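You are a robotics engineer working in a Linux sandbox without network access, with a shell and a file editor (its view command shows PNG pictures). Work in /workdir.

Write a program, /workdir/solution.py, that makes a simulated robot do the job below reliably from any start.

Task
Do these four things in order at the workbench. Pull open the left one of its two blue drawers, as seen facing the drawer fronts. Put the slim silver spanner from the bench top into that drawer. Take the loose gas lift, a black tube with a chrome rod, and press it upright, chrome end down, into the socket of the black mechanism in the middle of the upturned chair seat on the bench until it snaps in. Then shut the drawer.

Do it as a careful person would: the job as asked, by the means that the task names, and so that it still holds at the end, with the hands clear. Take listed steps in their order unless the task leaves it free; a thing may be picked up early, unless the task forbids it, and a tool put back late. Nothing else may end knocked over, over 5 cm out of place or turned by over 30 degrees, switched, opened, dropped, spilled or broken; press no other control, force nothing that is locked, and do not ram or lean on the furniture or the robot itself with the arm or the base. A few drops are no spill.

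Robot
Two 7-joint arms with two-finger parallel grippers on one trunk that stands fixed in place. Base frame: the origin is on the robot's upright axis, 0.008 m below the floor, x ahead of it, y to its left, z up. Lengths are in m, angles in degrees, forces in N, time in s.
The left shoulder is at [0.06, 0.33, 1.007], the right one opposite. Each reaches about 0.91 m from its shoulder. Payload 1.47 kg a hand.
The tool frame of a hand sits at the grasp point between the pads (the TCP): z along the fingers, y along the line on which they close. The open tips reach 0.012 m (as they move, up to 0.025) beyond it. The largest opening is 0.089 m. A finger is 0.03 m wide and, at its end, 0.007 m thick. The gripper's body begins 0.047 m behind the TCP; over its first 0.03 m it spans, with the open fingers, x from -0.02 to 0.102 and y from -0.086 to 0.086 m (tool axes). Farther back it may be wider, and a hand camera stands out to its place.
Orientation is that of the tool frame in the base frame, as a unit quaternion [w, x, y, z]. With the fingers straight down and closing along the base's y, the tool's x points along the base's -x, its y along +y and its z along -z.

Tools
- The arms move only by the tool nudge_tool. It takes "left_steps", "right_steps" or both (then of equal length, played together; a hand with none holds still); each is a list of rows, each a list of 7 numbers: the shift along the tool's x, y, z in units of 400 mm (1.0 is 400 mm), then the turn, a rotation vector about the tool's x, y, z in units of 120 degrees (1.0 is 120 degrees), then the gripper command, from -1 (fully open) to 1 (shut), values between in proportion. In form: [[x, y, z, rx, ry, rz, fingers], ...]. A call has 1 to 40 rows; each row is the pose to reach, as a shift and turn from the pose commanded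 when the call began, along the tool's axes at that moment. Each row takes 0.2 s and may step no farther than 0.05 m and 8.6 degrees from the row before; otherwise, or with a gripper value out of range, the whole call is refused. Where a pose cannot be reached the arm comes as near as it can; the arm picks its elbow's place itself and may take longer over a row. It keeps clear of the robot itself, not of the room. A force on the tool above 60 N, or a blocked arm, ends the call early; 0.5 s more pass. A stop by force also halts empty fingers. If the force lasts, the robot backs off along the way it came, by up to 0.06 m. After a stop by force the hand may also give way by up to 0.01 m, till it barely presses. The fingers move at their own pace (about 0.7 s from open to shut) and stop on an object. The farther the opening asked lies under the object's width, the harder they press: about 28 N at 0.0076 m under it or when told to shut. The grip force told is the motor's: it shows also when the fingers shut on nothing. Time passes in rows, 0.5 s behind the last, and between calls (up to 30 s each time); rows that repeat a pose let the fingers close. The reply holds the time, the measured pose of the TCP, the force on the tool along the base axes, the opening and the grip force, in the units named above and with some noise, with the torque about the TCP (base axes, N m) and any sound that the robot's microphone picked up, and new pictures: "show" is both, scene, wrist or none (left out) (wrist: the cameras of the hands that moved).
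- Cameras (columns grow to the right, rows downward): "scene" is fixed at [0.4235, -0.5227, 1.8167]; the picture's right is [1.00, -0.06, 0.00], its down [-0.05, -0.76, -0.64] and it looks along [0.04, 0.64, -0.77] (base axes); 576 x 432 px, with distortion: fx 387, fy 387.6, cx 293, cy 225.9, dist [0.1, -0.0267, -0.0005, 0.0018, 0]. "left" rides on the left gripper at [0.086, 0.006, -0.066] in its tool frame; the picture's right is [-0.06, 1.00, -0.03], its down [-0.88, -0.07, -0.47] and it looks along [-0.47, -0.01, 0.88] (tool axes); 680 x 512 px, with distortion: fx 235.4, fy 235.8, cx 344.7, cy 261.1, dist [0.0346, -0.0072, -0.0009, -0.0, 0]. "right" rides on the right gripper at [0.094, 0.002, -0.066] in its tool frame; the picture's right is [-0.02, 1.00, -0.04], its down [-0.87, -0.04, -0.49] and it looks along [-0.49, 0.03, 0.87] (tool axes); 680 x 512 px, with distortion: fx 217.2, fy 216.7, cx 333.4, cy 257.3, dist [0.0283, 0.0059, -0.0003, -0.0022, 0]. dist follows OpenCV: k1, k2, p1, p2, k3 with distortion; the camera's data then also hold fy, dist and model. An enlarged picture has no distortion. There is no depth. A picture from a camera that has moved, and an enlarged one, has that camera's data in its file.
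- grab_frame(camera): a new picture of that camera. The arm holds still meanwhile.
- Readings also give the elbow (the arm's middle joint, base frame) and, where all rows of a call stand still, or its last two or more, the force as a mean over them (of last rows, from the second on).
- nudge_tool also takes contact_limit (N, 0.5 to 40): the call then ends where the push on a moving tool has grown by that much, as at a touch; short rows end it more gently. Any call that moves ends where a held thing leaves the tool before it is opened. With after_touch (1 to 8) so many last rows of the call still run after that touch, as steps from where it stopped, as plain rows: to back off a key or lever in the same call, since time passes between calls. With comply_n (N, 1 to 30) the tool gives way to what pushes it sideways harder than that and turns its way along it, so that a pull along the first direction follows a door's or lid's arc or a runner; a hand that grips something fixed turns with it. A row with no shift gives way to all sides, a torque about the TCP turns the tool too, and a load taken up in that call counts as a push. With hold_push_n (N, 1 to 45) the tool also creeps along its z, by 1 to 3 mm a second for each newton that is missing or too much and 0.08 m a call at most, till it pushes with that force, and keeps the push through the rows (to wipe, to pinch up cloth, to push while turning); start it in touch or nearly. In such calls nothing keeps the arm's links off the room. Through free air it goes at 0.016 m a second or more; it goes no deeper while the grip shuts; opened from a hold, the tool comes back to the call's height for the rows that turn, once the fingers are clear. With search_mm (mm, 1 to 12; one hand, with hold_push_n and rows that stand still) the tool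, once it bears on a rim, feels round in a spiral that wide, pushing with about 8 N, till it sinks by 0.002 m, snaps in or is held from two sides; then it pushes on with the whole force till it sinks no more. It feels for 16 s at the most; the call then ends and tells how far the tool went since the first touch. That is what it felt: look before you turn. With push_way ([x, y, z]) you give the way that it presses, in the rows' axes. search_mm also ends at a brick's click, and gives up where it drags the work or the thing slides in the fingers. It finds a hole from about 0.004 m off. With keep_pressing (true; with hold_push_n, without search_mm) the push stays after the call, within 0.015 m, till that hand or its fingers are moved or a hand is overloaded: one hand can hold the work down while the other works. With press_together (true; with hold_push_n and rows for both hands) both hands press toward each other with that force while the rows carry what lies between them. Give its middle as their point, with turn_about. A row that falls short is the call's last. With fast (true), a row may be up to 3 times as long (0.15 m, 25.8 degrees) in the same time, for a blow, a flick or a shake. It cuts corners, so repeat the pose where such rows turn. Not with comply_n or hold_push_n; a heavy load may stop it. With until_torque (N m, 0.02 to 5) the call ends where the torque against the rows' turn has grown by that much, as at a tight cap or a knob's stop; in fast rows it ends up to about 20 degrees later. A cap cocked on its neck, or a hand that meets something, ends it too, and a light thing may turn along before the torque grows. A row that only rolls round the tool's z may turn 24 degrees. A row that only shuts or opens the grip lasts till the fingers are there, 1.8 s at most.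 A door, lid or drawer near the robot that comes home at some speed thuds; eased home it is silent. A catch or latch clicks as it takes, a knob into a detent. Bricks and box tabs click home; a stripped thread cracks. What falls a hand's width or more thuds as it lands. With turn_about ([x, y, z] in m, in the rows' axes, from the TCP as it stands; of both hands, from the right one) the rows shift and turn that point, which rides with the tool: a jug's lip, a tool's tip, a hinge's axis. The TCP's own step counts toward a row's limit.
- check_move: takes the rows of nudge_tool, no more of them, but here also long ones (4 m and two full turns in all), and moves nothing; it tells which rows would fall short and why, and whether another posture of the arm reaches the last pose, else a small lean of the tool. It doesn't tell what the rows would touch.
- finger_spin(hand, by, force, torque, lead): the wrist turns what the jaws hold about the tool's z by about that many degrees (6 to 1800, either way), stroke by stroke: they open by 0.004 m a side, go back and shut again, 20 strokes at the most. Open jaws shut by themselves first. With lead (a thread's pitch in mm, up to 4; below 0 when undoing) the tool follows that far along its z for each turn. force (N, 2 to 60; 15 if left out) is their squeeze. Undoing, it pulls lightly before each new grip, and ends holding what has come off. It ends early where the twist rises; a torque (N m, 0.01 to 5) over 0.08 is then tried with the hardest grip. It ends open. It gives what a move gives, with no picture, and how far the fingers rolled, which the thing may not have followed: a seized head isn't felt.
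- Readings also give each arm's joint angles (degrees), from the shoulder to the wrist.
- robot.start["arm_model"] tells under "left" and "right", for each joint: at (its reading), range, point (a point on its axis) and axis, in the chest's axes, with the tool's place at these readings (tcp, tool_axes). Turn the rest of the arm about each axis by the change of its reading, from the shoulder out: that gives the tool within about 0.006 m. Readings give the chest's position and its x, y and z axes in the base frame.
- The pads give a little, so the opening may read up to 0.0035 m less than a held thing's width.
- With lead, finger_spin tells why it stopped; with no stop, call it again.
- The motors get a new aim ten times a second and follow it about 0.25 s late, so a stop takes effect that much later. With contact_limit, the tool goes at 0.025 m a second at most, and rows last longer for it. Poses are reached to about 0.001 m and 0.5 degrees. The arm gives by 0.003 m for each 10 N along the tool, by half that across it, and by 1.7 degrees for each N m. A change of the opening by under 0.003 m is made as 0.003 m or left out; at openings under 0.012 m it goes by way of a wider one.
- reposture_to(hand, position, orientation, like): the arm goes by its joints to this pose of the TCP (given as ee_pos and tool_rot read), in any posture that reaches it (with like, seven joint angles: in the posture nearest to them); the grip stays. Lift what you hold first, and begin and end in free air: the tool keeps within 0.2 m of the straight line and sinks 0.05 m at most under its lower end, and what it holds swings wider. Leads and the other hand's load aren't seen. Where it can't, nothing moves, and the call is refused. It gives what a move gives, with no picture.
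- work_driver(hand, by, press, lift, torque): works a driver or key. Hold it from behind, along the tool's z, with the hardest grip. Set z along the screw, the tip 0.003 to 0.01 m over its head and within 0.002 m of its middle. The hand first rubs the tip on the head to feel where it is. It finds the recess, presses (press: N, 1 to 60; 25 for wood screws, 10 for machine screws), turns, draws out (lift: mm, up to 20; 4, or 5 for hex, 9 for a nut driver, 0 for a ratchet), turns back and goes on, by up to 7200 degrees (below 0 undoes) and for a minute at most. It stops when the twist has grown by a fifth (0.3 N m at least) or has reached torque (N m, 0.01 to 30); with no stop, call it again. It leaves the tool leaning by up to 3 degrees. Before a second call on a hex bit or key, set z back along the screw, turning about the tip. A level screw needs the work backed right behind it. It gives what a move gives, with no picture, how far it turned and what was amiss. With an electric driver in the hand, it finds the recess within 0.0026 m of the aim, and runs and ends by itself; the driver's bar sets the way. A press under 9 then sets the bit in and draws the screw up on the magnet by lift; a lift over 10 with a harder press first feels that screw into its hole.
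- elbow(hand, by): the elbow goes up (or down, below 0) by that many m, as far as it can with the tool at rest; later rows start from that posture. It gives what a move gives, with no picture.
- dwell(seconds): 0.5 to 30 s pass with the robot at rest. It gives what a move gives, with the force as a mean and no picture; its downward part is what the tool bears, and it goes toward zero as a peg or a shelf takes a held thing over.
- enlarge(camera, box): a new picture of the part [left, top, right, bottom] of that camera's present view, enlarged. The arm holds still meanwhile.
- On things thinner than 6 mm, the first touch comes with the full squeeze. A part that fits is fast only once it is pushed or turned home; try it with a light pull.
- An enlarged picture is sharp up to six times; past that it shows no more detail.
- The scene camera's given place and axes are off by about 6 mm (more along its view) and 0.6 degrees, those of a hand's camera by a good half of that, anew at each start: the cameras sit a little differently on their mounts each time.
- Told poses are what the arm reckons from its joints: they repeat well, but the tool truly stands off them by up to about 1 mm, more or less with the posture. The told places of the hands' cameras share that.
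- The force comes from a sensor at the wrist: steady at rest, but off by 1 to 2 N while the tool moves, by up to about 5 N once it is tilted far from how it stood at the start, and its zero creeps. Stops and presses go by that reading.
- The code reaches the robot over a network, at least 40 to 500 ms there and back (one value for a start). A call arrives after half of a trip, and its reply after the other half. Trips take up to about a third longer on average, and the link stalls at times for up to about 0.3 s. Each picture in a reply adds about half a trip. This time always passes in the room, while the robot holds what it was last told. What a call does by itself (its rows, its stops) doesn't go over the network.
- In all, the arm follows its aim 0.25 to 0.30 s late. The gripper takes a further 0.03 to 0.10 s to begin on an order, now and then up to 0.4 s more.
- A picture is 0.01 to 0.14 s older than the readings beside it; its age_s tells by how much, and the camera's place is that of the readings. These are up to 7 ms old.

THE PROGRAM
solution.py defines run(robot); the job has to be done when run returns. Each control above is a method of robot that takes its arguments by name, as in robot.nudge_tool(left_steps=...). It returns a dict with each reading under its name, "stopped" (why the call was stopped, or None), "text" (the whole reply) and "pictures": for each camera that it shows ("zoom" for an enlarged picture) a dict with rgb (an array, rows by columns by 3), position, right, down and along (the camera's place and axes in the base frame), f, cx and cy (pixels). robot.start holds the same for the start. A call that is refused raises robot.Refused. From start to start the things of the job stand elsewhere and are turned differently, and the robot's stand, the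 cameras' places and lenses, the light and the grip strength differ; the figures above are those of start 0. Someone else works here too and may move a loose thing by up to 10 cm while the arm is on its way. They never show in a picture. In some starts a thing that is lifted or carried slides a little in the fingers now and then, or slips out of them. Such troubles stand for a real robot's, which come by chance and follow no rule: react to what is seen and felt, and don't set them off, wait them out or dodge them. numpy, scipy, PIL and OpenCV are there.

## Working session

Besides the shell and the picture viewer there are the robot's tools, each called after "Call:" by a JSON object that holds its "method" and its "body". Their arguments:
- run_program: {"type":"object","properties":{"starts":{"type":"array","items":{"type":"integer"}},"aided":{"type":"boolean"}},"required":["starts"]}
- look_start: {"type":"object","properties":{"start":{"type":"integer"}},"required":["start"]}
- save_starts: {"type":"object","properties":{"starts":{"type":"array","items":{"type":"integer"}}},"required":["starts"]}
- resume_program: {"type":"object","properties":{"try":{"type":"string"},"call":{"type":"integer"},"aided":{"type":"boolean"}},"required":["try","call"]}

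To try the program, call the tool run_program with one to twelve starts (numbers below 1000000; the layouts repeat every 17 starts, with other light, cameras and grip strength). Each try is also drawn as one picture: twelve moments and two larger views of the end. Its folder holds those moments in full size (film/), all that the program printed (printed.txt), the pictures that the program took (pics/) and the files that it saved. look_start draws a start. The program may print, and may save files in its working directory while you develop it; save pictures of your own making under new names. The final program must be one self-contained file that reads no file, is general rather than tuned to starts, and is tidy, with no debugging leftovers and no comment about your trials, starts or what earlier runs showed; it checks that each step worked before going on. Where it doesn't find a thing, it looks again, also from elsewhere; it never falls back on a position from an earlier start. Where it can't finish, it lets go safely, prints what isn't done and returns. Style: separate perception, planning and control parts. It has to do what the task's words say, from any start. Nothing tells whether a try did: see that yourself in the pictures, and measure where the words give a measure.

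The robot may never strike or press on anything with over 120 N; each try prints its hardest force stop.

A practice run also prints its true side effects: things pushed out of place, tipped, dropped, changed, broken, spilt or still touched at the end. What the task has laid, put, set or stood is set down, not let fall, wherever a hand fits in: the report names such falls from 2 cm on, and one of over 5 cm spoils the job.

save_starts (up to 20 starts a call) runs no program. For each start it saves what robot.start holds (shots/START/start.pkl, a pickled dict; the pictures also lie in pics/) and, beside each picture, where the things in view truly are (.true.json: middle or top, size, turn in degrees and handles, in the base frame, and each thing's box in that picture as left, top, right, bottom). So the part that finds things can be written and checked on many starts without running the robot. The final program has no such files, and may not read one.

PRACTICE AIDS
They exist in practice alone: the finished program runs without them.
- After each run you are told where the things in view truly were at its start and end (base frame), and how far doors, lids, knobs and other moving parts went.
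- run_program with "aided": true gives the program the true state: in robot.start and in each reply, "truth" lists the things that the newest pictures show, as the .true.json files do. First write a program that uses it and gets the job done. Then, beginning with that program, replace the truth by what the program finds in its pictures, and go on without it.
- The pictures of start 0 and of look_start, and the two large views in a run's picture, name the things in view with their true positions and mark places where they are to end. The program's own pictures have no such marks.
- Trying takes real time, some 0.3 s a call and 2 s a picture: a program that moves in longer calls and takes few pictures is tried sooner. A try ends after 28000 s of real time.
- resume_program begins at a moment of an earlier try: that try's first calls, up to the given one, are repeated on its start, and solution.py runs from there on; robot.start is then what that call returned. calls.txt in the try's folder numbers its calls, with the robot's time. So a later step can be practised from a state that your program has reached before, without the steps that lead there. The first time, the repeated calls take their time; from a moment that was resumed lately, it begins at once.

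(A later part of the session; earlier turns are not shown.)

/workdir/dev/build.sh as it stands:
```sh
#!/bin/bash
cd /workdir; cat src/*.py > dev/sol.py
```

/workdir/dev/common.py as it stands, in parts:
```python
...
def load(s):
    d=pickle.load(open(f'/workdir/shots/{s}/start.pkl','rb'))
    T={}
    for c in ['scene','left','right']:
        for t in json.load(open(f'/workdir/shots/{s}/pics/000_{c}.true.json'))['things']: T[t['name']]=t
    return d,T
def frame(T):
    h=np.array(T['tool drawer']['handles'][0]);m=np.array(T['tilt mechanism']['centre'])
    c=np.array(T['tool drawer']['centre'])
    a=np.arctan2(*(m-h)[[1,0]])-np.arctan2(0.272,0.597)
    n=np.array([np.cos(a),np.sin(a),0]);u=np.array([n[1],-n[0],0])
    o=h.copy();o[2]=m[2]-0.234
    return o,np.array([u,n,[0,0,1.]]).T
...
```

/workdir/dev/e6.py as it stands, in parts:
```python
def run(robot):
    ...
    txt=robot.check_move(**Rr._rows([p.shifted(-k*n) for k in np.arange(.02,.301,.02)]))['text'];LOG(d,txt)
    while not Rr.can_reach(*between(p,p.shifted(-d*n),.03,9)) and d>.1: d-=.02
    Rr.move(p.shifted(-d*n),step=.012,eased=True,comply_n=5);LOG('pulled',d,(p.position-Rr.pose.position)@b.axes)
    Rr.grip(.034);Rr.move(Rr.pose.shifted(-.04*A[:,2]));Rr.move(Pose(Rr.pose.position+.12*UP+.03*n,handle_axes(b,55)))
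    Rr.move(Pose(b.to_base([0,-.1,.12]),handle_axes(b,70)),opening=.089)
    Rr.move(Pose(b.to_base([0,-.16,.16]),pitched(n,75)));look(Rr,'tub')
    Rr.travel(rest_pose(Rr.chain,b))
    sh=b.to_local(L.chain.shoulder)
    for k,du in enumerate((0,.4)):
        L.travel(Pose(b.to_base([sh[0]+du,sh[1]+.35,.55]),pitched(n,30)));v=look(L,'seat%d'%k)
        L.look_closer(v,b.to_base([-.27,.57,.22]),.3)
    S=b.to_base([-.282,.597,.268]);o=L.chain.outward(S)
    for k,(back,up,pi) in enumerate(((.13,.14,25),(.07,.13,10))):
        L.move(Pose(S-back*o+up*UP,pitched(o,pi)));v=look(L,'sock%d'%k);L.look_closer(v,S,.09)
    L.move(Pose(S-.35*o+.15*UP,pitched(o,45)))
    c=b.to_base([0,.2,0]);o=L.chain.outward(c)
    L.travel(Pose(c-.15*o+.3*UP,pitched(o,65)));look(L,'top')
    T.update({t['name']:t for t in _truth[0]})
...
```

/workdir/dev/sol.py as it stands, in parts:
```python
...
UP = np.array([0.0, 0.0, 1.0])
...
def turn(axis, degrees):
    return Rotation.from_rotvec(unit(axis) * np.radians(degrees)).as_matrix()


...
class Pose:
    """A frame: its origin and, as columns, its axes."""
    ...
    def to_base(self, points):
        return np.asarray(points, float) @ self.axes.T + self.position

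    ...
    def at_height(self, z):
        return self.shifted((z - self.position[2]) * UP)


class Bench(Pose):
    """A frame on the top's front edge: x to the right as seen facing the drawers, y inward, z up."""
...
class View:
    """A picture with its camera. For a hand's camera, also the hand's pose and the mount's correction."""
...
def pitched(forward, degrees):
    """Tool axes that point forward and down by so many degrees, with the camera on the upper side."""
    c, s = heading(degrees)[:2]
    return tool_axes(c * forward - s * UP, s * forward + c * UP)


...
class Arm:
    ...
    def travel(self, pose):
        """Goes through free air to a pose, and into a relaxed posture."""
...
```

```bash
cd /workdir; ls runs/007*; cat runs/007*/log.txt | grep -v view | cut -c1-420
```

```text
ls: cannot access 'runs/007*': No such file or directory
cat: 'runs/007*/log.txt': No such file or directory
```

```bash
cd /workdir; ls runs/008* | tr '\n' ' '; cat $(find runs/008* -name log.txt) | grep -v view | cut -c1-320 | sed 's/T \[[^]]*\]//'
```

```text
calls.txt film film.png log.txt pics printed.txt solution.py v001_l_start.pkl v002_r_start.pkl v003_r_h1.pkl v004_r_h2.pkl v005_r_tub.pkl v006_l_seat0.pkl v007_l_seat0.pkl v008_l_seat1.pkl v009_l_seat1.pkl v010_l_sock0.pkl v011_l_sock0.pkl v012_l_sock1.pkl v013_l_sock1.pkl v014_l_top.pkl v015_l_lift.pkl v016_l_span.pkl 3.9 travel r rep [0.4339, -0.3963, 1.1713] F [-0.1, -0.5, 0.1]  w 0.0887 q [-7, -33, -2, 120, -1, 73, 1]  
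7.7 travel l rep [0.4341, 0.3961, 1.1705] F [0.0, 0.3, 0.2]  w 0.0887 q [-8, -33, -1, 120, -1, 73, 1]  
10.1 travel r rep [0.326, 0.0757, 0.8866] F [-0.2, -0.3, -0.5]  w 0.0887 q [24, -2, 28, 144, -64, 6, -16]  
12.4  r nud [0.4065, 0.0381, 0.7049] F [-0.1, -0.6, -0.3]  w 0.0887 q [14, 36, 30, 131, -159, 31, 58]  
14.3  r nud [0.4626, 0.1258, 0.6768] F [0.1, -0.6, -0.5]  w 0.0339 q [23, 51, 26, 108, -148, 26, 46]  
17.4  r nud [0.4866, 0.1461, 0.6451] F [-0.2, -0.4, -0.2]  w 0.0339 q [26, 59, 23, 97, -148, 24, 44]  
18.6 grip r nud [0.4873, 0.1465, 0.646] F [0.9, 0.8, 1.4]  w 0.0116 q [26, 59, 23, 97, -148, 24, 45]  
0.2198893025670029 right hand would fall short: row 14, 15 (row 14: the arm would meet the robot's body; short by 0.019 m and 0.0 degrees; no clear posture reaches the last pose from here; it does with the tool turned by [-2.0, 26.0, 15.0] degrees about the base axes)
25.2  r nud [0.322, 0.0051, 0.6461] F [3.7, 4.6, -1.2]  w 0.0116 q [17, 43, 31, 144, -161, 51, 63]  
pulled 0.2198893025670029 [-0.0008  0.2175 -0.0001]
27.2 grip r nud [0.3218, 0.005, 0.646] F [-0.2, -0.2, -0.3]  w 0.0345 q [17, 43, 31, 144, -161, 51, 63]  
28.4  r nud [0.2988, -0.0159, 0.6749] F [0.0, -0.4, -0.2]  w 0.0345 q [14, 34, 34, 151, -160, 50, 66]  
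29.9  r nud [0.3209, 0.0033, 0.7946] F [-0.1, -0.6, -0.6]  w 0.0345 q [12, 8, 35, 145, -131, 11, 44]  
31.7  r nud [0.4139, 0.0852, 0.8712] F [-0.1, -0.2, -0.1]  w 0.0887 q [6, 16, 43, 126, -30, 25, -58]  
35.0  r nud [0.3682, 0.0455, 0.9112] F [-0.1, -0.4, 0.2]  w 0.0887 q [10, -2, 41, 134, -2, 33, 13]  
38.0 travel r rep [0.4348, -0.396, 1.1698] F [-0.2, -0.5, -0.1]  w 0.0887 q [-8, -33, -1, 120, -1, 73, 1]  
42.5 travel l rep [0.3263, 0.5566, 1.3004] F [0.7, 0.6, -0.1]  w 0.0887 q [-103, -39, 17, 104, -127, -68, 136]  
46.8 travel l rep [0.5855, 0.2521, 1.301] F [0.8, 0.4, -0.1]  w 0.0887 q [3, -8, 22, 94, -53, 71, 74]  
51.0  l nud [0.6514, 0.6835, 1.1599] F [0.9, 0.6, -0.4]  w 0.0887 q [-31, 8, 0, 110, -3, -3, 3]  
53.0  l nud [0.7017, 0.7146, 1.1489] F [0.7, 0.4, -0.2]  w 0.0887 q [-29, 24, -2, 101, -2, -25, 3]  
56.9  l nud [0.4634, 0.5705, 1.1681] F [0.4, 0.4, -0.1]  w 0.0887 q [-34, -32, 3, 134, 4, 33, -2]  
58.8 travel l rep [0.4932, 0.2917, 1.05] F [0.3, 0.3, 0.3]  w 0.0887 q [-1, -27, 5, 138, 4, 44, -3]  
61.5  l nud [0.6069, 0.3425, 0.8858] F [0.2, -0.2, -0.2]  w 0.0887 q [0, 19, -2, 106, 1, 55, -51]  
66.2  l nud [0.6055, 0.1809, 0.8662] F [0.2, 0.1, -0.1]  w 0.0887 q [24, 24, -10, 102, 5, 54, 59]  
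```

```bash
cd /workdir; python3 - <<'E'
s=open('dev/e6.py').read()
s=s.replace("enumerate((0,.4))","enumerate((0,-45))").replace("L.travel(Pose(b.to_base([sh[0]+du,sh[1]+.35,.55]),pitched(n,30)))","L.travel(Pose(L.chain.shoulder+.5*turn(UP,du)@n,pitched(turn(UP,du*.3-15)@n,35)).at_height(b.top+.55))")
open('dev/e6.py','w').write(s)
E
cat dev/sol.py dev/hook.py dev/e6.py > solution.py
```

```text
(no output)
```

Call:
{"method": "run_program", "body": {"starts": [2,4,9,12,14,18,21,22,26,27,28,32], "aided": true}}

```text
start 2: the program ran to its end; ended at 62 s after 38 calls; force stops 0; side effects: none; picture: runs/009_start2/film.png
truly, at the start (base frame, m): tool drawer middle [0.733, 0.205, 0.624], slid to 0.0 (shut 0.0, open 0.36); spanner middle [0.695, 0.084, 0.753], turned 43.0 degrees; tilt mechanism middle [0.857, 0.663, 0.984], turned -50.0 degrees
truly, at the end (base frame, m): tool drawer middle [0.533, 0.037, 0.624], slid to 0.2614 (shut 0.0, open 0.36); spanner middle [0.695, 0.084, 0.753], turned 43.0 degrees; inside of the tool drawer top [0.56, 0.059, 0.595], turned 40.0 degrees; tilt mechanism middle [0.857, 0.663, 0.984], turned -50.0 degrees; gas lift tube of the bench seat middle [0.748, 0.18, 0.774], slid to -0.0 (shut -0.1, open 0.0); long screw middle [0.896, 0.093, 0.758], turned 11.0 degrees; long screw middle [0.915, 0.127, 0.758], turned 105.0 degrees; short screw middle [0.918, 0.167, 0.758], turned -65.0 degrees; parts tray middle [0.926, 0.126, 0.761], turned 75.0 degrees; adjustable spanner middle [0.677, 0.049, 0.603], turned 120.0 degrees; long screw middle [0.936, 0.082, 0.758], turned 58.0 degrees; long screw middle [0.95, 0.123, 0.758], turned 152.0 degrees; short screw middle [0.948, 0.156, 0.758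], turned -18.0 degrees; tape measure middle [0.54, 0.26, 0.631], turned 32.0 degrees; flat screwdriver middle [0.466, 0.153, 0.61], turned 155.0 degrees; hex key middle [0.581, -0.126, 0.598], turned 62.0 degrees
truly, parts that move: tool drawer slides from 0 (shut) to 360 (open) mm: 0 at the start, 0 to 261.4 on the way, 261.4 at the end; gas lift tube of the bench seat slides from -100 (shut) to 0 (open) mm: -0 at the start, -0 to -0 on the way, -0 at the end; tension knob of the bench seat turns from 0 (shut) to 1440 (open) degrees: 360 at the start, 360 to 360 on the way, 360 at the end; height lever of the bench seat turns from 0 (shut) to 7 (open) degrees: -0 at the start, -0 to -0 on the way, -0 at the end

start 4: the program ran to its end; ended at 61 s after 38 calls; force stops 0; side effects: none; picture: runs/009_start4/film.png
truly, at the start (base frame, m): tool drawer middle [0.753, 0.218, 0.622], slid to 0.0 (shut 0.0, open 0.36); spanner middle [0.731, 0.108, 0.751], turned 36.0 degrees; tilt mechanism middle [0.823, 0.688, 0.982], turned -43.0 degrees
truly, at the end (base frame, m): tool drawer middle [0.583, 0.035, 0.622], slid to 0.2502 (shut 0.0, open 0.36); spanner middle [0.731, 0.108, 0.751], turned 36.0 degrees; inside of the tool drawer top [0.607, 0.061, 0.594], turned 47.0 degrees; tilt mechanism middle [0.823, 0.688, 0.982], turned -43.0 degrees; gas lift tube of the bench seat middle [0.775, 0.21, 0.773], slid to -0.0 (shut -0.1, open 0.0); gas lift middle [0.64, 0.336, 0.773], turned 47.0 degrees; adjustable spanner middle [0.72, 0.064, 0.601], turned 90.0 degrees; flat screwdriver middle [0.561, 0.151, 0.609], turned 160.0 degrees; tape measure middle [0.56, 0.254, 0.627], turned 4.0 degrees; long screw middle [1.009, 0.237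, 0.756], turned 119.0 degrees; hex key middle [0.588, -0.061, 0.596], turned -35.0 degrees; parts tray middle [1.02, 0.239, 0.761], turned 88.0 degrees; castor middle [1.087, 0.079, 0.774], turned 127.0 degrees; pliers middle [0.436, 0.084, 0.602], turned 102.0 degrees; screwdriver middle [0.948, 0.351, 0.76], turned 13.0 degrees; third swivel hood of the base middle [1.1, 0.103, 0.774], turned to -0.0 degrees (shut 0.0, open 360.0)
truly, parts that move: tool drawer slides from 0 (shut) to 360 (open) mm: 0 at the start, 0 to 250.2 on the way, 250.2 at the end; gas lift tube of the bench seat slides from -100 (shut) to 0 (open) mm: -0 at the start, -0 to -0 on the way, -0 at the end; tension knob of the bench seat turns from 0 (shut) to 1440 (open) degrees: 360 at the start, 360 to 360 on the way, 360 at the end; turntable turns from 0 (shut) to 360 (open) degrees: -0 at the start, -0 to -0 on the way, -0 at the end; height lever of the bench seat turns from 0 (shut) to 7 (open) degrees: -0 at the start, -0 to -0 on the way, -0 at the end; driver bit turns from 0 (shut) to 360 (open) degrees: -0 at the start, -0 to -0 on the way, -0 at the end; third swivel hood of the base turns from 0 (shut) to 360 (open) degrees: -0 at the start, -0 to -0 on the way, -0 at the end; third twin wheel of the base turns from 0 (shut) to 360 (open) degrees: 0 at the start, 0 to 0 on the way, 0 at the end

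start 9: the program crashed; ended at 35 s after 19 calls; force stops 0; side effects: none; picture: runs/009_start9/film.png
truly, at the start (base frame, m): tool drawer middle [0.704, 0.33, 0.628], slid to 0.0 (shut 0.0, open 0.36); spanner middle [0.68, 0.217, 0.757], turned 38.0 degrees; tilt mechanism middle [0.749, 0.802, 0.988], turned -40.0 degrees
truly, at the end (base frame, m): tool drawer middle [0.535, 0.13, 0.628], slid to 0.2616 (shut 0.0, open 0.36); spanner middle [0.68, 0.217, 0.757], turned 38.0 degrees; inside of the tool drawer top [0.557, 0.157, 0.6], turned 50.0 degrees; tilt mechanism middle [0.749, 0.802, 0.988], turned -40.0 degrees; pliers middle [0.413, 0.118, 0.607], turned 163.0 degrees; flat screwdriver middle [0.423, 0.204, 0.615], turned 167.0 degrees; hex key middle [0.653, 0.006, 0.602], turned 90.0 degrees; tape measure middle [0.494, 0.291, 0.635], turned 114.0 degrees; adjustable spanner middle [0.69, 0.171, 0.607], turned 178.0 degrees; left-hand loop armrest middle [0.531, 0.668, 0.879], turned -40.0 degrees; gas lift tube of the bench seat middle [0.725, 0.323, 0.779], slid to -0.0 (shut -0.1, open 0.0); gas lift middle [0.584, 0.442, 0.779], turned 50.0 degrees
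truly, parts that move: tool drawer slides from 0 (shut) to 360 (open) mm: 0 at the start, 0 to 261.6 on the way, 261.6 at the end; gas lift tube of the bench seat slides from -100 (shut) to 0 (open) mm: -0 at the start, -0 to -0 on the way, -0 at the end
Traceback (most recent call last):
  File "solution.py", line 656, in run
    Rr.travel(rest_pose(Rr.chain,b))
    ~~~~~~~~~^^^^^^^^^^^^^^^^^^^^^^^
  File "solution.py", line 594, in travel
    self.rig.act("reposture_to", hand=self.name, position=pose.position.tolist(),
    ~~~~~~~~~~~~^^^^^^^^^^^^^^^^^^^^^^^^^^^^^^^^^^^^^^^^^^^^^^^^^^^^^^^^^^^^^^^^^
  File "solution.py", line 616, in _act2
    try: r = _act(self, tool, **kw)
             ~~~~^^^^^^^^^^^^^^^^^^
  File "solution.py", line 509, in act
    self.readings = getattr(self.robot, tool)(**arguments)
                    ~~~~~~~~~~~~~~~~~~~~~~~~~^^^^^^^^^^^^^
Refused: it found no way there; nothing moved

start 12: the program ran to its end; ended at 73 s after 38 calls; force stops 0; side effects: none; picture: runs/009_start12/film.png
truly, at the start (base frame, m): tool drawer middle [0.755, 0.095, 0.624], slid to 0.0 (shut 0.0, open 0.36); spanner middle [0.717, -0.019, 0.753], turned 46.0 degrees; tilt mechanism middle [0.889, 0.55, 0.984], turned -51.0 degrees
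truly, at the end (base frame, m): tool drawer middle [0.556, -0.066, 0.624], slid to 0.256 (shut 0.0, open 0.36); spanner middle [0.717, -0.019, 0.753], turned 46.0 degrees; inside of the tool drawer top [0.583, -0.044, 0.596], turned 39.0 degrees; tilt mechanism middle [0.889, 0.55, 0.984], turned -51.0 degrees; gas lift tube of the bench seat middle [0.775, 0.084, 0.774], slid to -0.0 (shut -0.1, open 0.0); gas lift middle [0.659, 0.227, 0.774], turned 39.0 degrees; adjustable spanner middle [0.714, -0.052, 0.603], turned 107.0 degrees; long screw middle [0.938, -0.014, 0.758], turned 20.0 degrees; long screw middle [0.952, 0.022, 0.758], turned 114.0 degrees; short screw middle [0.948, 0.062, 0.758], turned -56.0 degrees; parts tray middle [0.964, 0.023, 0.762], turned 83.0 degrees; flat screwdriver middle [0.499, 0.007, 0.612], turned 113.0 degrees; long screw middle [0.98, -0.019, 0.758], turned 67.0 degrees; tape measure middle [0.556, 0.163, 0.63], turned 94.0 degrees; long screw middle [0.988, 0.024, 0.758], turned 161.0 degrees; short screw middle [0.981, 0.056, 0.758], turned -9.0 degrees
truly, parts that move: tool drawer slides from 0 (shut) to 360 (open) mm: 0 at the start, 0 to 256 on the way, 256 at the end; gas lift tube of the bench seat slides from -100 (shut) to 0 (open) mm: -0 at the start, -0 to -0 on the way, -0 at the end; tension knob of the bench seat turns from 0 (shut) to 1440 (open) degrees: 360 at the start, 360 to 360 on the way, 360 at the end; height lever of the bench seat turns from 0 (shut) to 7 (open) degrees: -0 at the start, -0 to -0 on the way, -0 at the end

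start 14: the program ran to its end; ended at 59 s after 38 calls; force stops 0; side effects: none; picture: runs/009_start14/film.png
truly, at the start (base frame, m): tool drawer middle [0.767, 0.161, 0.618], slid to 0.0 (shut 0.0, open 0.36); spanner middle [0.732, 0.05, 0.747], turned 58.0 degrees; tilt mechanism middle [0.85, 0.629, 0.978], turned -45.0 degrees
truly, at the end (base frame, m): tool drawer middle [0.587, -0.021, 0.618], slid to 0.2558 (shut 0.0, open 0.36); spanner middle [0.732, 0.05, 0.747], turned 58.0 degrees; inside of the tool drawer top [0.612, 0.004, 0.59], turned 45.0 degrees; tilt mechanism middle [0.85, 0.629, 0.978], turned -45.0 degrees; gas lift tube of the bench seat middle [0.782, 0.136, 0.769], slid to -0.0 (shut -0.1, open 0.0); gas lift middle [0.65, 0.265, 0.768], turned 46.0 degrees; adjustable spanner middle [0.722, 0.019, 0.597], turned 83.0 degrees; flat screwdriver middle [0.589, 0.042, 0.606], turned 130.0 degrees; tape measure middle [0.586, 0.16, 0.625], turned 88.0 degrees; marker pen middle [0.645, 0.164, 0.598], turned 87.0 degrees; short screw middle [0.975, 0.157, 0.752], turned -19.0 degrees; long screw middle [1.002, 0.127, 0.752], turned 152.0 degrees; long screw middle [1.013, 0.091, 0.752], turned 58.0 degrees; parts tray middle [1.01, 0.135, 0.756], turned 121.0 degrees; hex key middle [0.589, -0.134, 0.592], turned 109.0 degrees; short screw middle [1.003, 0.171, 0.752], turned 28.0 degrees
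truly, parts that move: tool drawer slides from 0 (shut) to 360 (open) mm: 0 at the start, 0 to 255.8 on the way, 255.8 at the end; gas lift tube of the bench seat slides from -100 (shut) to 0 (open) mm: -0 at the start, -0 to -0 on the way, -0 at the end; tension knob of the bench seat turns from 0 (shut) to 1440 (open) degrees: 360 at the start, 360 to 360 on the way, 360 at the end; height lever of the bench seat turns from 0 (shut) to 7 (open) degrees: -0 at the start, -0 to -0 on the way, -0 at the end; driver bit turns from 0 (shut) to 360 (open) degrees: -0 at the start, -0 to -0 on the way, -0 at the end

start 18: the program ran to its end; ended at 64 s after 38 calls; force stops 0; side effects: none; picture: runs/009_start18/film.png
truly, at the start (base frame, m): tool drawer middle [0.742, 0.269, 0.634], slid to 0.0 (shut 0.0, open 0.36); spanner middle [0.712, 0.157, 0.763], turned 64.0 degrees; tilt mechanism middle [0.792, 0.741, 0.994], turned -41.0 degrees
truly, at the end (base frame, m): tool drawer middle [0.573, 0.073, 0.634], slid to 0.2592 (shut 0.0, open 0.36); spanner middle [0.712, 0.157, 0.763], turned 64.0 degrees; inside of the tool drawer top [0.596, 0.099, 0.605], turned 49.0 degrees; tilt mechanism middle [0.792, 0.741, 0.994], turned -41.0 degrees; gas lift tube of the bench seat middle [0.761, 0.247, 0.784], slid to -0.0 (shut -0.1, open 0.0); gas lift middle [0.621, 0.368, 0.784], turned 49.0 degrees; short screw middle [0.933, 0.234, 0.768], turned -10.0 degrees; adjustable spanner middle [0.705, 0.112, 0.613], turned 141.0 degrees; long screw middle [0.965, 0.207, 0.767], turned 160.0 degrees; short screw middle [0.959, 0.252, 0.768], turned 37.0 degrees; parts tray middle [0.973, 0.215, 0.771], turned 130.0 degrees; long screw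 middle [0.984, 0.17, 0.767], turned 66.0 degrees; long screw middle [0.988, 0.233, 0.767], turned -153.0 degrees; long screw middle [1.015, 0.196, 0.767], turned 113.0 degrees; flat screwdriver middle [0.484, 0.169, 0.621], turned 137.0 degrees; tape measure middle [0.498, 0.259, 0.64], turned 109.0 degrees
truly, parts that move: tool drawer slides from 0 (shut) to 360 (open) mm: 0 at the start, 0 to 259.2 on the way, 259.2 at the end; gas lift tube of the bench seat slides from -100 (shut) to 0 (open) mm: -0 at the start, -0 to -0 on the way, -0 at the end; tension knob of the bench seat turns from 0 (shut) to 1440 (open) degrees: 360 at the start, 360 to 360 on the way, 360 at the end; height lever of the bench seat turns from 0 (shut) to 7 (open) degrees: -0 at the start, -0 to -0 on the way, -0 at the end

start 21: the program ran to its end; ended at 64 s after 38 calls; force stops 0; side effects: none; picture: runs/009_start21/film.png
truly, at the start (base frame, m): tool drawer middle [0.753, 0.218, 0.622], slid to 0.0 (shut 0.0, open 0.36); spanner middle [0.731, 0.108, 0.751], turned 36.0 degrees; tilt mechanism middle [0.823, 0.688, 0.982], turned -43.0 degrees; left-hand loop armrest middle [0.598, 0.565, 0.873], turned -43.0 degrees
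truly, at the end (base frame, m): tool drawer middle [0.581, 0.034, 0.622], slid to 0.252 (shut 0.0, open 0.36); spanner middle [0.731, 0.108, 0.751], turned 36.0 degrees; inside of the tool drawer top [0.605, 0.06, 0.594], turned 47.0 degrees; tilt mechanism middle [0.823, 0.688, 0.982], turned -43.0 degrees; gas lift tube of the bench seat middle [0.775, 0.21, 0.773], slid to -0.0 (shut -0.1, open 0.0); gas lift middle [0.64, 0.336, 0.773], turned 47.0 degrees; adjustable spanner middle [0.719, 0.062, 0.601], turned 90.0 degrees; flat screwdriver middle [0.56, 0.15, 0.609], turned 160.0 degrees; long screw middle [0.998, 0.197, 0.756], turned 25.0 degrees; tape measure middle [0.559, 0.253, 0.627], turned 4.0 degrees; long screw middle [1.009, 0.237, 0.756], turned 119.0 degrees; hex key middle [0.587, -0.062, 0.596], turned -35.0 degrees; short screw middle [1.002, 0.278, 0.756], turned -52.0 degrees; parts tray middle [1.02, 0.238, 0.761], turned 88.0 degrees; long screw middle [1.04, 0.196, 0.756], turned 72.0 degrees; long screw middle [1.045, 0.242, 0.756], turned 166.0 degrees
truly, parts that move: tool drawer slides from 0 (shut) to 360 (open) mm: 0 at the start, 0 to 252 on the way, 252 at the end; gas lift tube of the bench seat slides from -100 (shut) to 0 (open) mm: -0 at the start, -0 to -0 on the way, -0 at the end; tension knob of the bench seat turns from 0 (shut) to 1440 (open) degrees: 360 at the start, 360 to 360 on the way, 360 at the end; height lever of the bench seat turns from 0 (shut) to 7 (open) degrees: -0 at the start, -0 to -0 on the way, -0 at the end; driver bit turns from 0 (shut) to 360 (open) degrees: -0 at the start, -0 to -0 on the way, -0 at the end

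start 22: the program ran to its end; ended at 62 s after 38 calls; force stops 0; side effects: none; picture: runs/009_start22/film.png
truly, at the start (base frame, m): tool drawer middle [0.725, 0.285, 0.619], slid to 0.0 (shut 0.0, open 0.36); spanner middle [0.707, 0.156, 0.748], turned 52.0 degrees; tilt mechanism middle [0.759, 0.758, 0.978], turned -39.0 degrees
truly, at the end (base frame, m): tool drawer middle [0.568, 0.09, 0.619], slid to 0.2501 (shut 0.0, open 0.36); spanner middle [0.707, 0.156, 0.748], turned 52.0 degrees; inside of the tool drawer top [0.591, 0.117, 0.59], turned 51.0 degrees; tilt mechanism middle [0.759, 0.758, 0.978], turned -39.0 degrees; gas lift tube of the bench seat middle [0.747, 0.278, 0.769], slid to -0.0 (shut -0.1, open 0.0); short screw middle [0.904, 0.227, 0.752], turned 52.0 degrees; short screw middle [0.899, 0.26, 0.752], turned 99.0 degrees; adjustable spanner middle [0.699, 0.137, 0.598], turned 138.0 degrees; long screw middle [0.942, 0.244, 0.752], turned -138.0 degrees; parts tray middle [0.938, 0.254, 0.756], turned -168.0 degrees; gas lift middle [0.603, 0.394, 0.769], turned 51.0 degrees; tape measure middle [0.565, 0.274, 0.622], turned 9.0 degrees; hex key middle [0.64, -0.044, 0.592], turned 116.0 degrees; flat screwdriver middle [0.478, 0.207, 0.604], turned 121.0 degrees; castor middle [1.069, 0.173, 0.768], turned 131.0 degrees; pliers middle [0.425, 0.075, 0.598], turned 152.0 degrees
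truly, parts that move: tool drawer slides from 0 (shut) to 360 (open) mm: 0 at the start, 0 to 250.1 on the way, 250.1 at the end; gas lift tube of the bench seat slides from -100 (shut) to 0 (open) mm: -0 at the start, -0 to -0 on the way, -0 at the end; tension knob of the bench seat turns from 0 (shut) to 1440 (open) degrees: 360 at the start, 360 to 360 on the way, 360 at the end; height lever of the bench seat turns from 0 (shut) to 7 (open) degrees: -0 at the start, -0 to -0 on the way, -0 at the end; turntable turns from 0 (shut) to 360 (open) degrees: -0 at the start, -0 to -0 on the way, -0 at the end; third swivel hood of the base turns from 0 (shut) to 360 (open) degrees: -0 at the start, -0 to -0 on the way, -0 at the end; third twin wheel of the base turns from 0 (shut) to 360 (open) degrees: 0 at the start, 0 to 0 on the way, 0 at the end

start 26: the program ran to its end; ended at 69 s after 38 calls; force stops 0; side effects: none; picture: runs/009_start26/film.png
truly, at the start (base frame, m): tool drawer middle [0.704, 0.33, 0.628], slid to 0.0 (shut 0.0, open 0.36); spanner middle [0.68, 0.217, 0.757], turned 38.0 degrees; tilt mechanism middle [0.749, 0.802, 0.988], turned -40.0 degrees
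truly, at the end (base frame, m): tool drawer middle [0.543, 0.14, 0.628], slid to 0.2483 (shut 0.0, open 0.36); spanner middle [0.68, 0.217, 0.757], turned 38.0 degrees; inside of the tool drawer top [0.566, 0.167, 0.6], turned 50.0 degrees; tilt mechanism middle [0.749, 0.802, 0.988], turned -40.0 degrees; gas lift tube of the bench seat middle [0.725, 0.323, 0.779], slid to -0.0 (shut -0.1, open 0.0); gas lift middle [0.584, 0.442, 0.779], turned 50.0 degrees; adjustable spanner middle [0.698, 0.182, 0.607], turned 178.0 degrees; tape measure middle [0.503, 0.302, 0.635], turned 114.0 degrees; short screw middle [0.945, 0.362, 0.762], turned -16.0 degrees; hex key middle [0.661, 0.016, 0.602], turned 90.0 degrees; long screw middle [0.975, 0.332, 0.762], turned 154.0 degrees; long screw middle [0.988, 0.294, 0.762], turned 60.0 degrees; parts tray middle [0.983, 0.34, 0.767], turned 123.0 degrees; flat screwdriver middle [0.432, 0.214, 0.615], turned 167.0 degrees; short screw middle [0.973, 0.378, 0.762], turned 31.0 degrees; long screw middle [1.0, 0.356, 0.762], turned -159.0 degrees
truly, parts that move: tool drawer slides from 0 (shut) to 360 (open) mm: 0 at the start, 0 to 248.3 on the way, 248.3 at the end; gas lift tube of the bench seat slides from -100 (shut) to 0 (open) mm: -0 at the start, -0 to -0 on the way, -0 at the end; tension knob of the bench seat turns from 0 (shut) to 1440 (open) degrees: 360 at the start, 360 to 360 on the way, 360 at the end; height lever of the bench seat turns from 0 (shut) to 7 (open) degrees: -0 at the start, -0 to -0 on the way, -0 at the end

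start 27: the program ran to its end; ended at 63 s after 38 calls; force stops 0; side effects: none; picture: runs/009_start27/film.png
truly, at the start (base frame, m): tool drawer middle [0.653, 0.327, 0.635], slid to 0.0 (shut 0.0, open 0.36); spanner middle [0.627, 0.211, 0.764], turned 64.0 degrees; tilt mechanism middle [0.684, 0.801, 0.995], turned -38.0 degrees
truly, at the end (base frame, m): tool drawer middle [0.493, 0.126, 0.635], slid to 0.2565 (shut 0.0, open 0.36); spanner middle [0.627, 0.211, 0.764], turned 64.0 degrees; inside of the tool drawer top [0.515, 0.154, 0.606], turned 52.0 degrees; tilt mechanism middle [0.684, 0.801, 0.995], turned -38.0 degrees; gas lift tube of the bench seat middle [0.672, 0.306, 0.785], slid to -0.0 (shut -0.1, open 0.0); gas lift middle [0.528, 0.421, 0.785], turned 52.0 degrees; adjustable spanner middle [0.633, 0.185, 0.613], turned 156.0 degrees; short screw middle [0.896, 0.315, 0.769], turned 41.0 degrees; hex key middle [0.56, 0.052, 0.608], turned 150.0 degrees; short screw middle [0.897, 0.348, 0.769], turned 88.0 degrees; flat screwdriver middle [0.404, 0.209, 0.622], turned 159.0 degrees; tape measure middle [0.41, 0.321, 0.64], turned 90.0 degrees; long screw middle [0.937, 0.324, 0.769], turned -148.0 degrees; parts tray middle [0.934, 0.335, 0.773], turned -179.0 degrees; long screw middle [0.93, 0.359, 0.769], turned -101.0 degrees; long screw middle [0.977, 0.315, 0.769], turned 118.0 degrees
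truly, parts that move: tool drawer slides from 0 (shut) to 360 (open) mm: 0 at the start, 0 to 256.5 on the way, 256.5 at the end; gas lift tube of the bench seat slides from -100 (shut) to 0 (open) mm: -0 at the start, -0 to -0 on the way, -0 at the end; tension knob of the bench seat turns from 0 (shut) to 1440 (open) degrees: 360 at the start, 360 to 360 on the way, 360 at the end; height lever of the bench seat turns from 0 (shut) to 7 (open) degrees: -0 at the start, -0 to -0 on the way, -0 at the end; driver bit turns from 0 (shut) to 360 (open) degrees: -0 at the start, -0 to -0 on the way, -0 at the end

start 28: the program ran to its end; ended at 55 s after 38 calls; force stops 0; side effects: none; picture: runs/009_start28/film.png
truly, at the start (base frame, m): tool drawer middle [0.648, 0.284, 0.625], slid to 0.0 (shut 0.0, open 0.36); spanner middle [0.607, 0.181, 0.755], turned 47.0 degrees; tilt mechanism middle [0.769, 0.743, 0.985], turned -49.0 degrees
truly, at the end (base frame, m): tool drawer middle [0.481, 0.141, 0.625], slid to 0.2197 (shut 0.0, open 0.36); spanner middle [0.607, 0.181, 0.755], turned 47.0 degrees; inside of the tool drawer top [0.508, 0.164, 0.597], turned 41.0 degrees; tilt mechanism middle [0.769, 0.743, 0.985], turned -49.0 degrees; gas lift tube of the bench seat middle [0.666, 0.272, 0.776], slid to -0.0 (shut -0.1, open 0.0); short screw middle [0.814, 0.206, 0.759], turned -5.0 degrees; gas lift middle [0.545, 0.411, 0.775], turned 41.0 degrees; long screw middle [0.848, 0.184, 0.759], turned 165.0 degrees; adjustable spanner middle [0.623, 0.171, 0.604], turned 143.0 degrees; short screw middle [0.839, 0.228, 0.759], turned 42.0 degrees; parts tray middle [0.855, 0.193, 0.763], turned 134.0 degrees; long screw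 middle [0.868, 0.15, 0.759], turned 71.0 degrees; tape measure middle [0.516, 0.31, 0.632], turned 78.0 degrees; long screw middle [0.869, 0.213, 0.759], turned -148.0 degrees; hex key middle [0.509, 0.068, 0.599], turned -107.0 degrees; long screw middle [0.898, 0.18, 0.759], turned 118.0 degrees
truly, parts that move: tool drawer slides from 0 (shut) to 360 (open) mm: 0 at the start, 0 to 219.7 on the way, 219.7 at the end; gas lift tube of the bench seat slides from -100 (shut) to 0 (open) mm: -0 at the start, -0 to -0 on the way, -0 at the end; tension knob of the bench seat turns from 0 (shut) to 1440 (open) degrees: 360 at the start, 360 to 360 on the way, 360 at the end; height lever of the bench seat turns from 0 (shut) to 7 (open) degrees: -0 at the start, -0 to -0 on the way, -0 at the end; driver bit turns from 0 (shut) to 360 (open) degrees: -0 at the start, -0 to -0 on the way, -0 at the end

start 32: the program ran to its end; ended at 74 s after 38 calls; force stops 0; side effects: none; picture: runs/009_start32/film.png
truly, at the start (base frame, m): tool drawer middle [0.694, 0.319, 0.622], slid to 0.0 (shut 0.0, open 0.36); spanner middle [0.67, 0.21, 0.751], turned 44.0 degrees; tilt mechanism middle [0.753, 0.79, 0.982], turned -42.0 degrees; long screw middle [0.545, 0.696, 0.958], turned 17.0 degrees; long screw middle [0.455, 0.777, 0.958], turned -20.0 degrees; left-hand loop armrest middle [0.531, 0.662, 0.873], turned -42.0 degrees; short screw middle [0.621, 0.8, 0.956], turned -158.0 degrees
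truly, at the end (base frame, m): tool drawer middle [0.52, 0.125, 0.622], slid to 0.2603 (shut 0.0, open 0.36); spanner middle [0.67, 0.21, 0.751], turned 44.0 degrees; inside of the tool drawer top [0.543, 0.152, 0.593], turned 48.0 degrees; tilt mechanism middle [0.753, 0.79, 0.982], turned -42.0 degrees; gas lift tube of the bench seat middle [0.715, 0.311, 0.772], slid to -0.0 (shut -0.1, open 0.0); gas lift middle [0.578, 0.435, 0.772], turned 48.0 degrees; adjustable spanner middle [0.67, 0.157, 0.601], turned 104.0 degrees; tape measure middle [0.513, 0.326, 0.628], turned 104.0 degrees; parts tray middle [0.967, 0.301, 0.76], turned 112.0 degrees; flat screwdriver middle [0.446, 0.162, 0.609], turned 158.0 degrees; hex key middle [0.546, 0.045, 0.595], turned 130.0 degrees; screwdriver middle [0.886, 0.442, 0.759], turned -3.0 degrees; third swivel hood of the base middle [1.042, 0.211, 0.772], turned to -0.0 degrees (shut 0.0, open 360.0); third twin wheel of the base middle [1.052, 0.227, 0.772], turned to -0.0 degrees (shut 0.0, open 360.0); pliers middle [0.361, 0.134, 0.6], turned 130.0 degrees; left-hand loop armrest middle [0.531, 0.662, 0.873], turned -42.0 degrees
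truly, parts that move: tool drawer slides from 0 (shut) to 360 (open) mm: 0 at the start, 0 to 260.3 on the way, 260.3 at the end; gas lift tube of the bench seat slides from -100 (shut) to 0 (open) mm: -0 at the start, -0 to -0 on the way, -0 at the end; tension knob of the bench seat turns from 0 (shut) to 1440 (open) degrees: 360 at the start, 360 to 360 on the way, 360 at the end; height lever of the bench seat turns from 0 (shut) to 7 (open) degrees: -0 at the start, -0 to -0 on the way, -0 at the end; driver bit turns from 0 (shut) to 360 (open) degrees: -0 at the start, -0 to -0 on the way, -0 at the end; direction switch slides from 0 (shut) to 14 (open) mm: 0 at the start, 0 to 0 on the way, 0 at the end; third swivel hood of the base turns from 0 (shut) to 360 (open) degrees: -0 at the start, -0 to -0 on the way, -0 at the end; third twin wheel of the base turns from 0 (shut) to 360 (open) degrees: -0 at the start, -0 to -0 on the way, -0 at the end
```

```bash
cd /workdir
cat >> dev/common.py <<'E'
def lv(f):
    import sol
    d=pickle.load(open(f,'rb'));p=dict(d['pic']);p['rgb']=cv2.imdecode(p['rgb'],1)
    v=sol.View(p,sol.Pose(d['p'],d['R']),d['w'],d['shift']);v.truth={t['name']:t for t in d['truth'] or []};v.file=f;return v
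def views(run,tag): return [lv(f) for f in sorted(glob.glob(f'{run}/v*_{tag}.pkl'))]
def truebench(run):
    import sol
    d,T=load(int(run.split('start')[1])%17);o,B=frame(T);return sol.Bench(o,B),T
def save(ims,cols,f='/workdir/dev/v.png'):
    ims=[np.clip(i if i.ndim==3 else np.dstack([i]*3),0,255).astype('u1') for i in ims];h=max(i.shape[0] for i in ims);w=max(i.shape[1] for i in ims)
    out=np.zeros((h*((len(ims)+cols-1)//cols),w*cols,3),'u1')
    for k,i in enumerate(ims): out[k//cols*h:k//cols*h+i.shape[0],k%cols*w:k%cols*w+i.shape[1]]=i
    Image.fromarray(out).save(f)
RUNS=sorted(glob.glob('/workdir/runs/009_*'))
E
for r in runs/009*; do grep -B1 pulled $r/log.txt | cut -c1-150 | tr '\n' ' ' | sed 's/T \[[^]]*\]//;s/^[^F]*//'; grep -c "fall short" $r/log.txt; done; cd dev; python3 -c "
from common import *
save([cv2.resize(v.rgb,(425,320),interpolation=cv2.INTER_AREA) for i,v in enumerate(views(RUNS[4],'*')) if i not in(0,1,6,9)],4)"
```

```text
F [3.8, 4.5, 1.9]  w 0.0115 q [2, 65, 2, 154, -22, -79, -113]   pulled 0.26 [-0.0009  0.2564 -0.0003] 1
F [3.6, 2.2, 0.7]  w 0.0117 q [24, 64, -17, 142, -32, -75, -90]   pulled 0.26 [-0.0014  0.2562 -0.0004] 0
F [2.3, 2.5, 1.5]  w 0.0116 q [37, 59, -15, 142, -26, -68, -84]   pulled 0.26 [-0.0009  0.259  -0.0004] 0
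F [-1.4, 3.7, -5.0]  w 0.0116 q [-57, 80, 48, 149, -177, 48, 1]   pulled 0.26 [-0.0009  0.2613 -0.0002] 1
F [12.6, 14.0, -0.7]  w 0.0117 q [-52, 74, 50, 135, -176, 27, 3]   pulled 0.26 [-0.0007  0.2522 -0.0001] 0
F [11.7, 12.1, -1.1]  w 0.0115 q [38, 63, -14, 139, -23, -69, -86]   pulled 0.26 [-0.0009  0.2504 -0.0004] 0
F [12.9, 16.0, 0.0]  w 0.0116 q [75, 69, -33, 140, -11, -71, -56]   pulled 0.26 [-0.0004  0.2487 -0.0005] 0
F [4.1, 2.8, 1.4]  w 0.0116 q [32, 58, 5, 149, -9, -71, -101]   pulled 0.258061263315899 [-0.001   0.2566 -0.0001] 0
F [1.5, 0.1, -0.6]  w 0.0117 q [16, 43, 31, 144, -161, 51, 63]   pulled 0.2198893025670029 [-0.0012  0.2196 -0.0001] 1
F [2.5, 3.5, 3.8]  w 0.0115 q [-22, 60, 45, 139, -176, 41, 33]   pulled 0.26 [-0.0003  0.2594 -0.0001] 0
F [14.5, 16.7, 0.0]  w 0.0115 q [-52, 73, 50, 135, -176, 28, 3]   pulled 0.26 [-0.0004  0.2507  0.0002] 0
F [-0.6, 3.3, 4.7]  w 0.0116 q [71, 68, -33, 141, -16, -73, -58]   pulled 0.26 [-0.0013  0.2603  0.    ] 0
```

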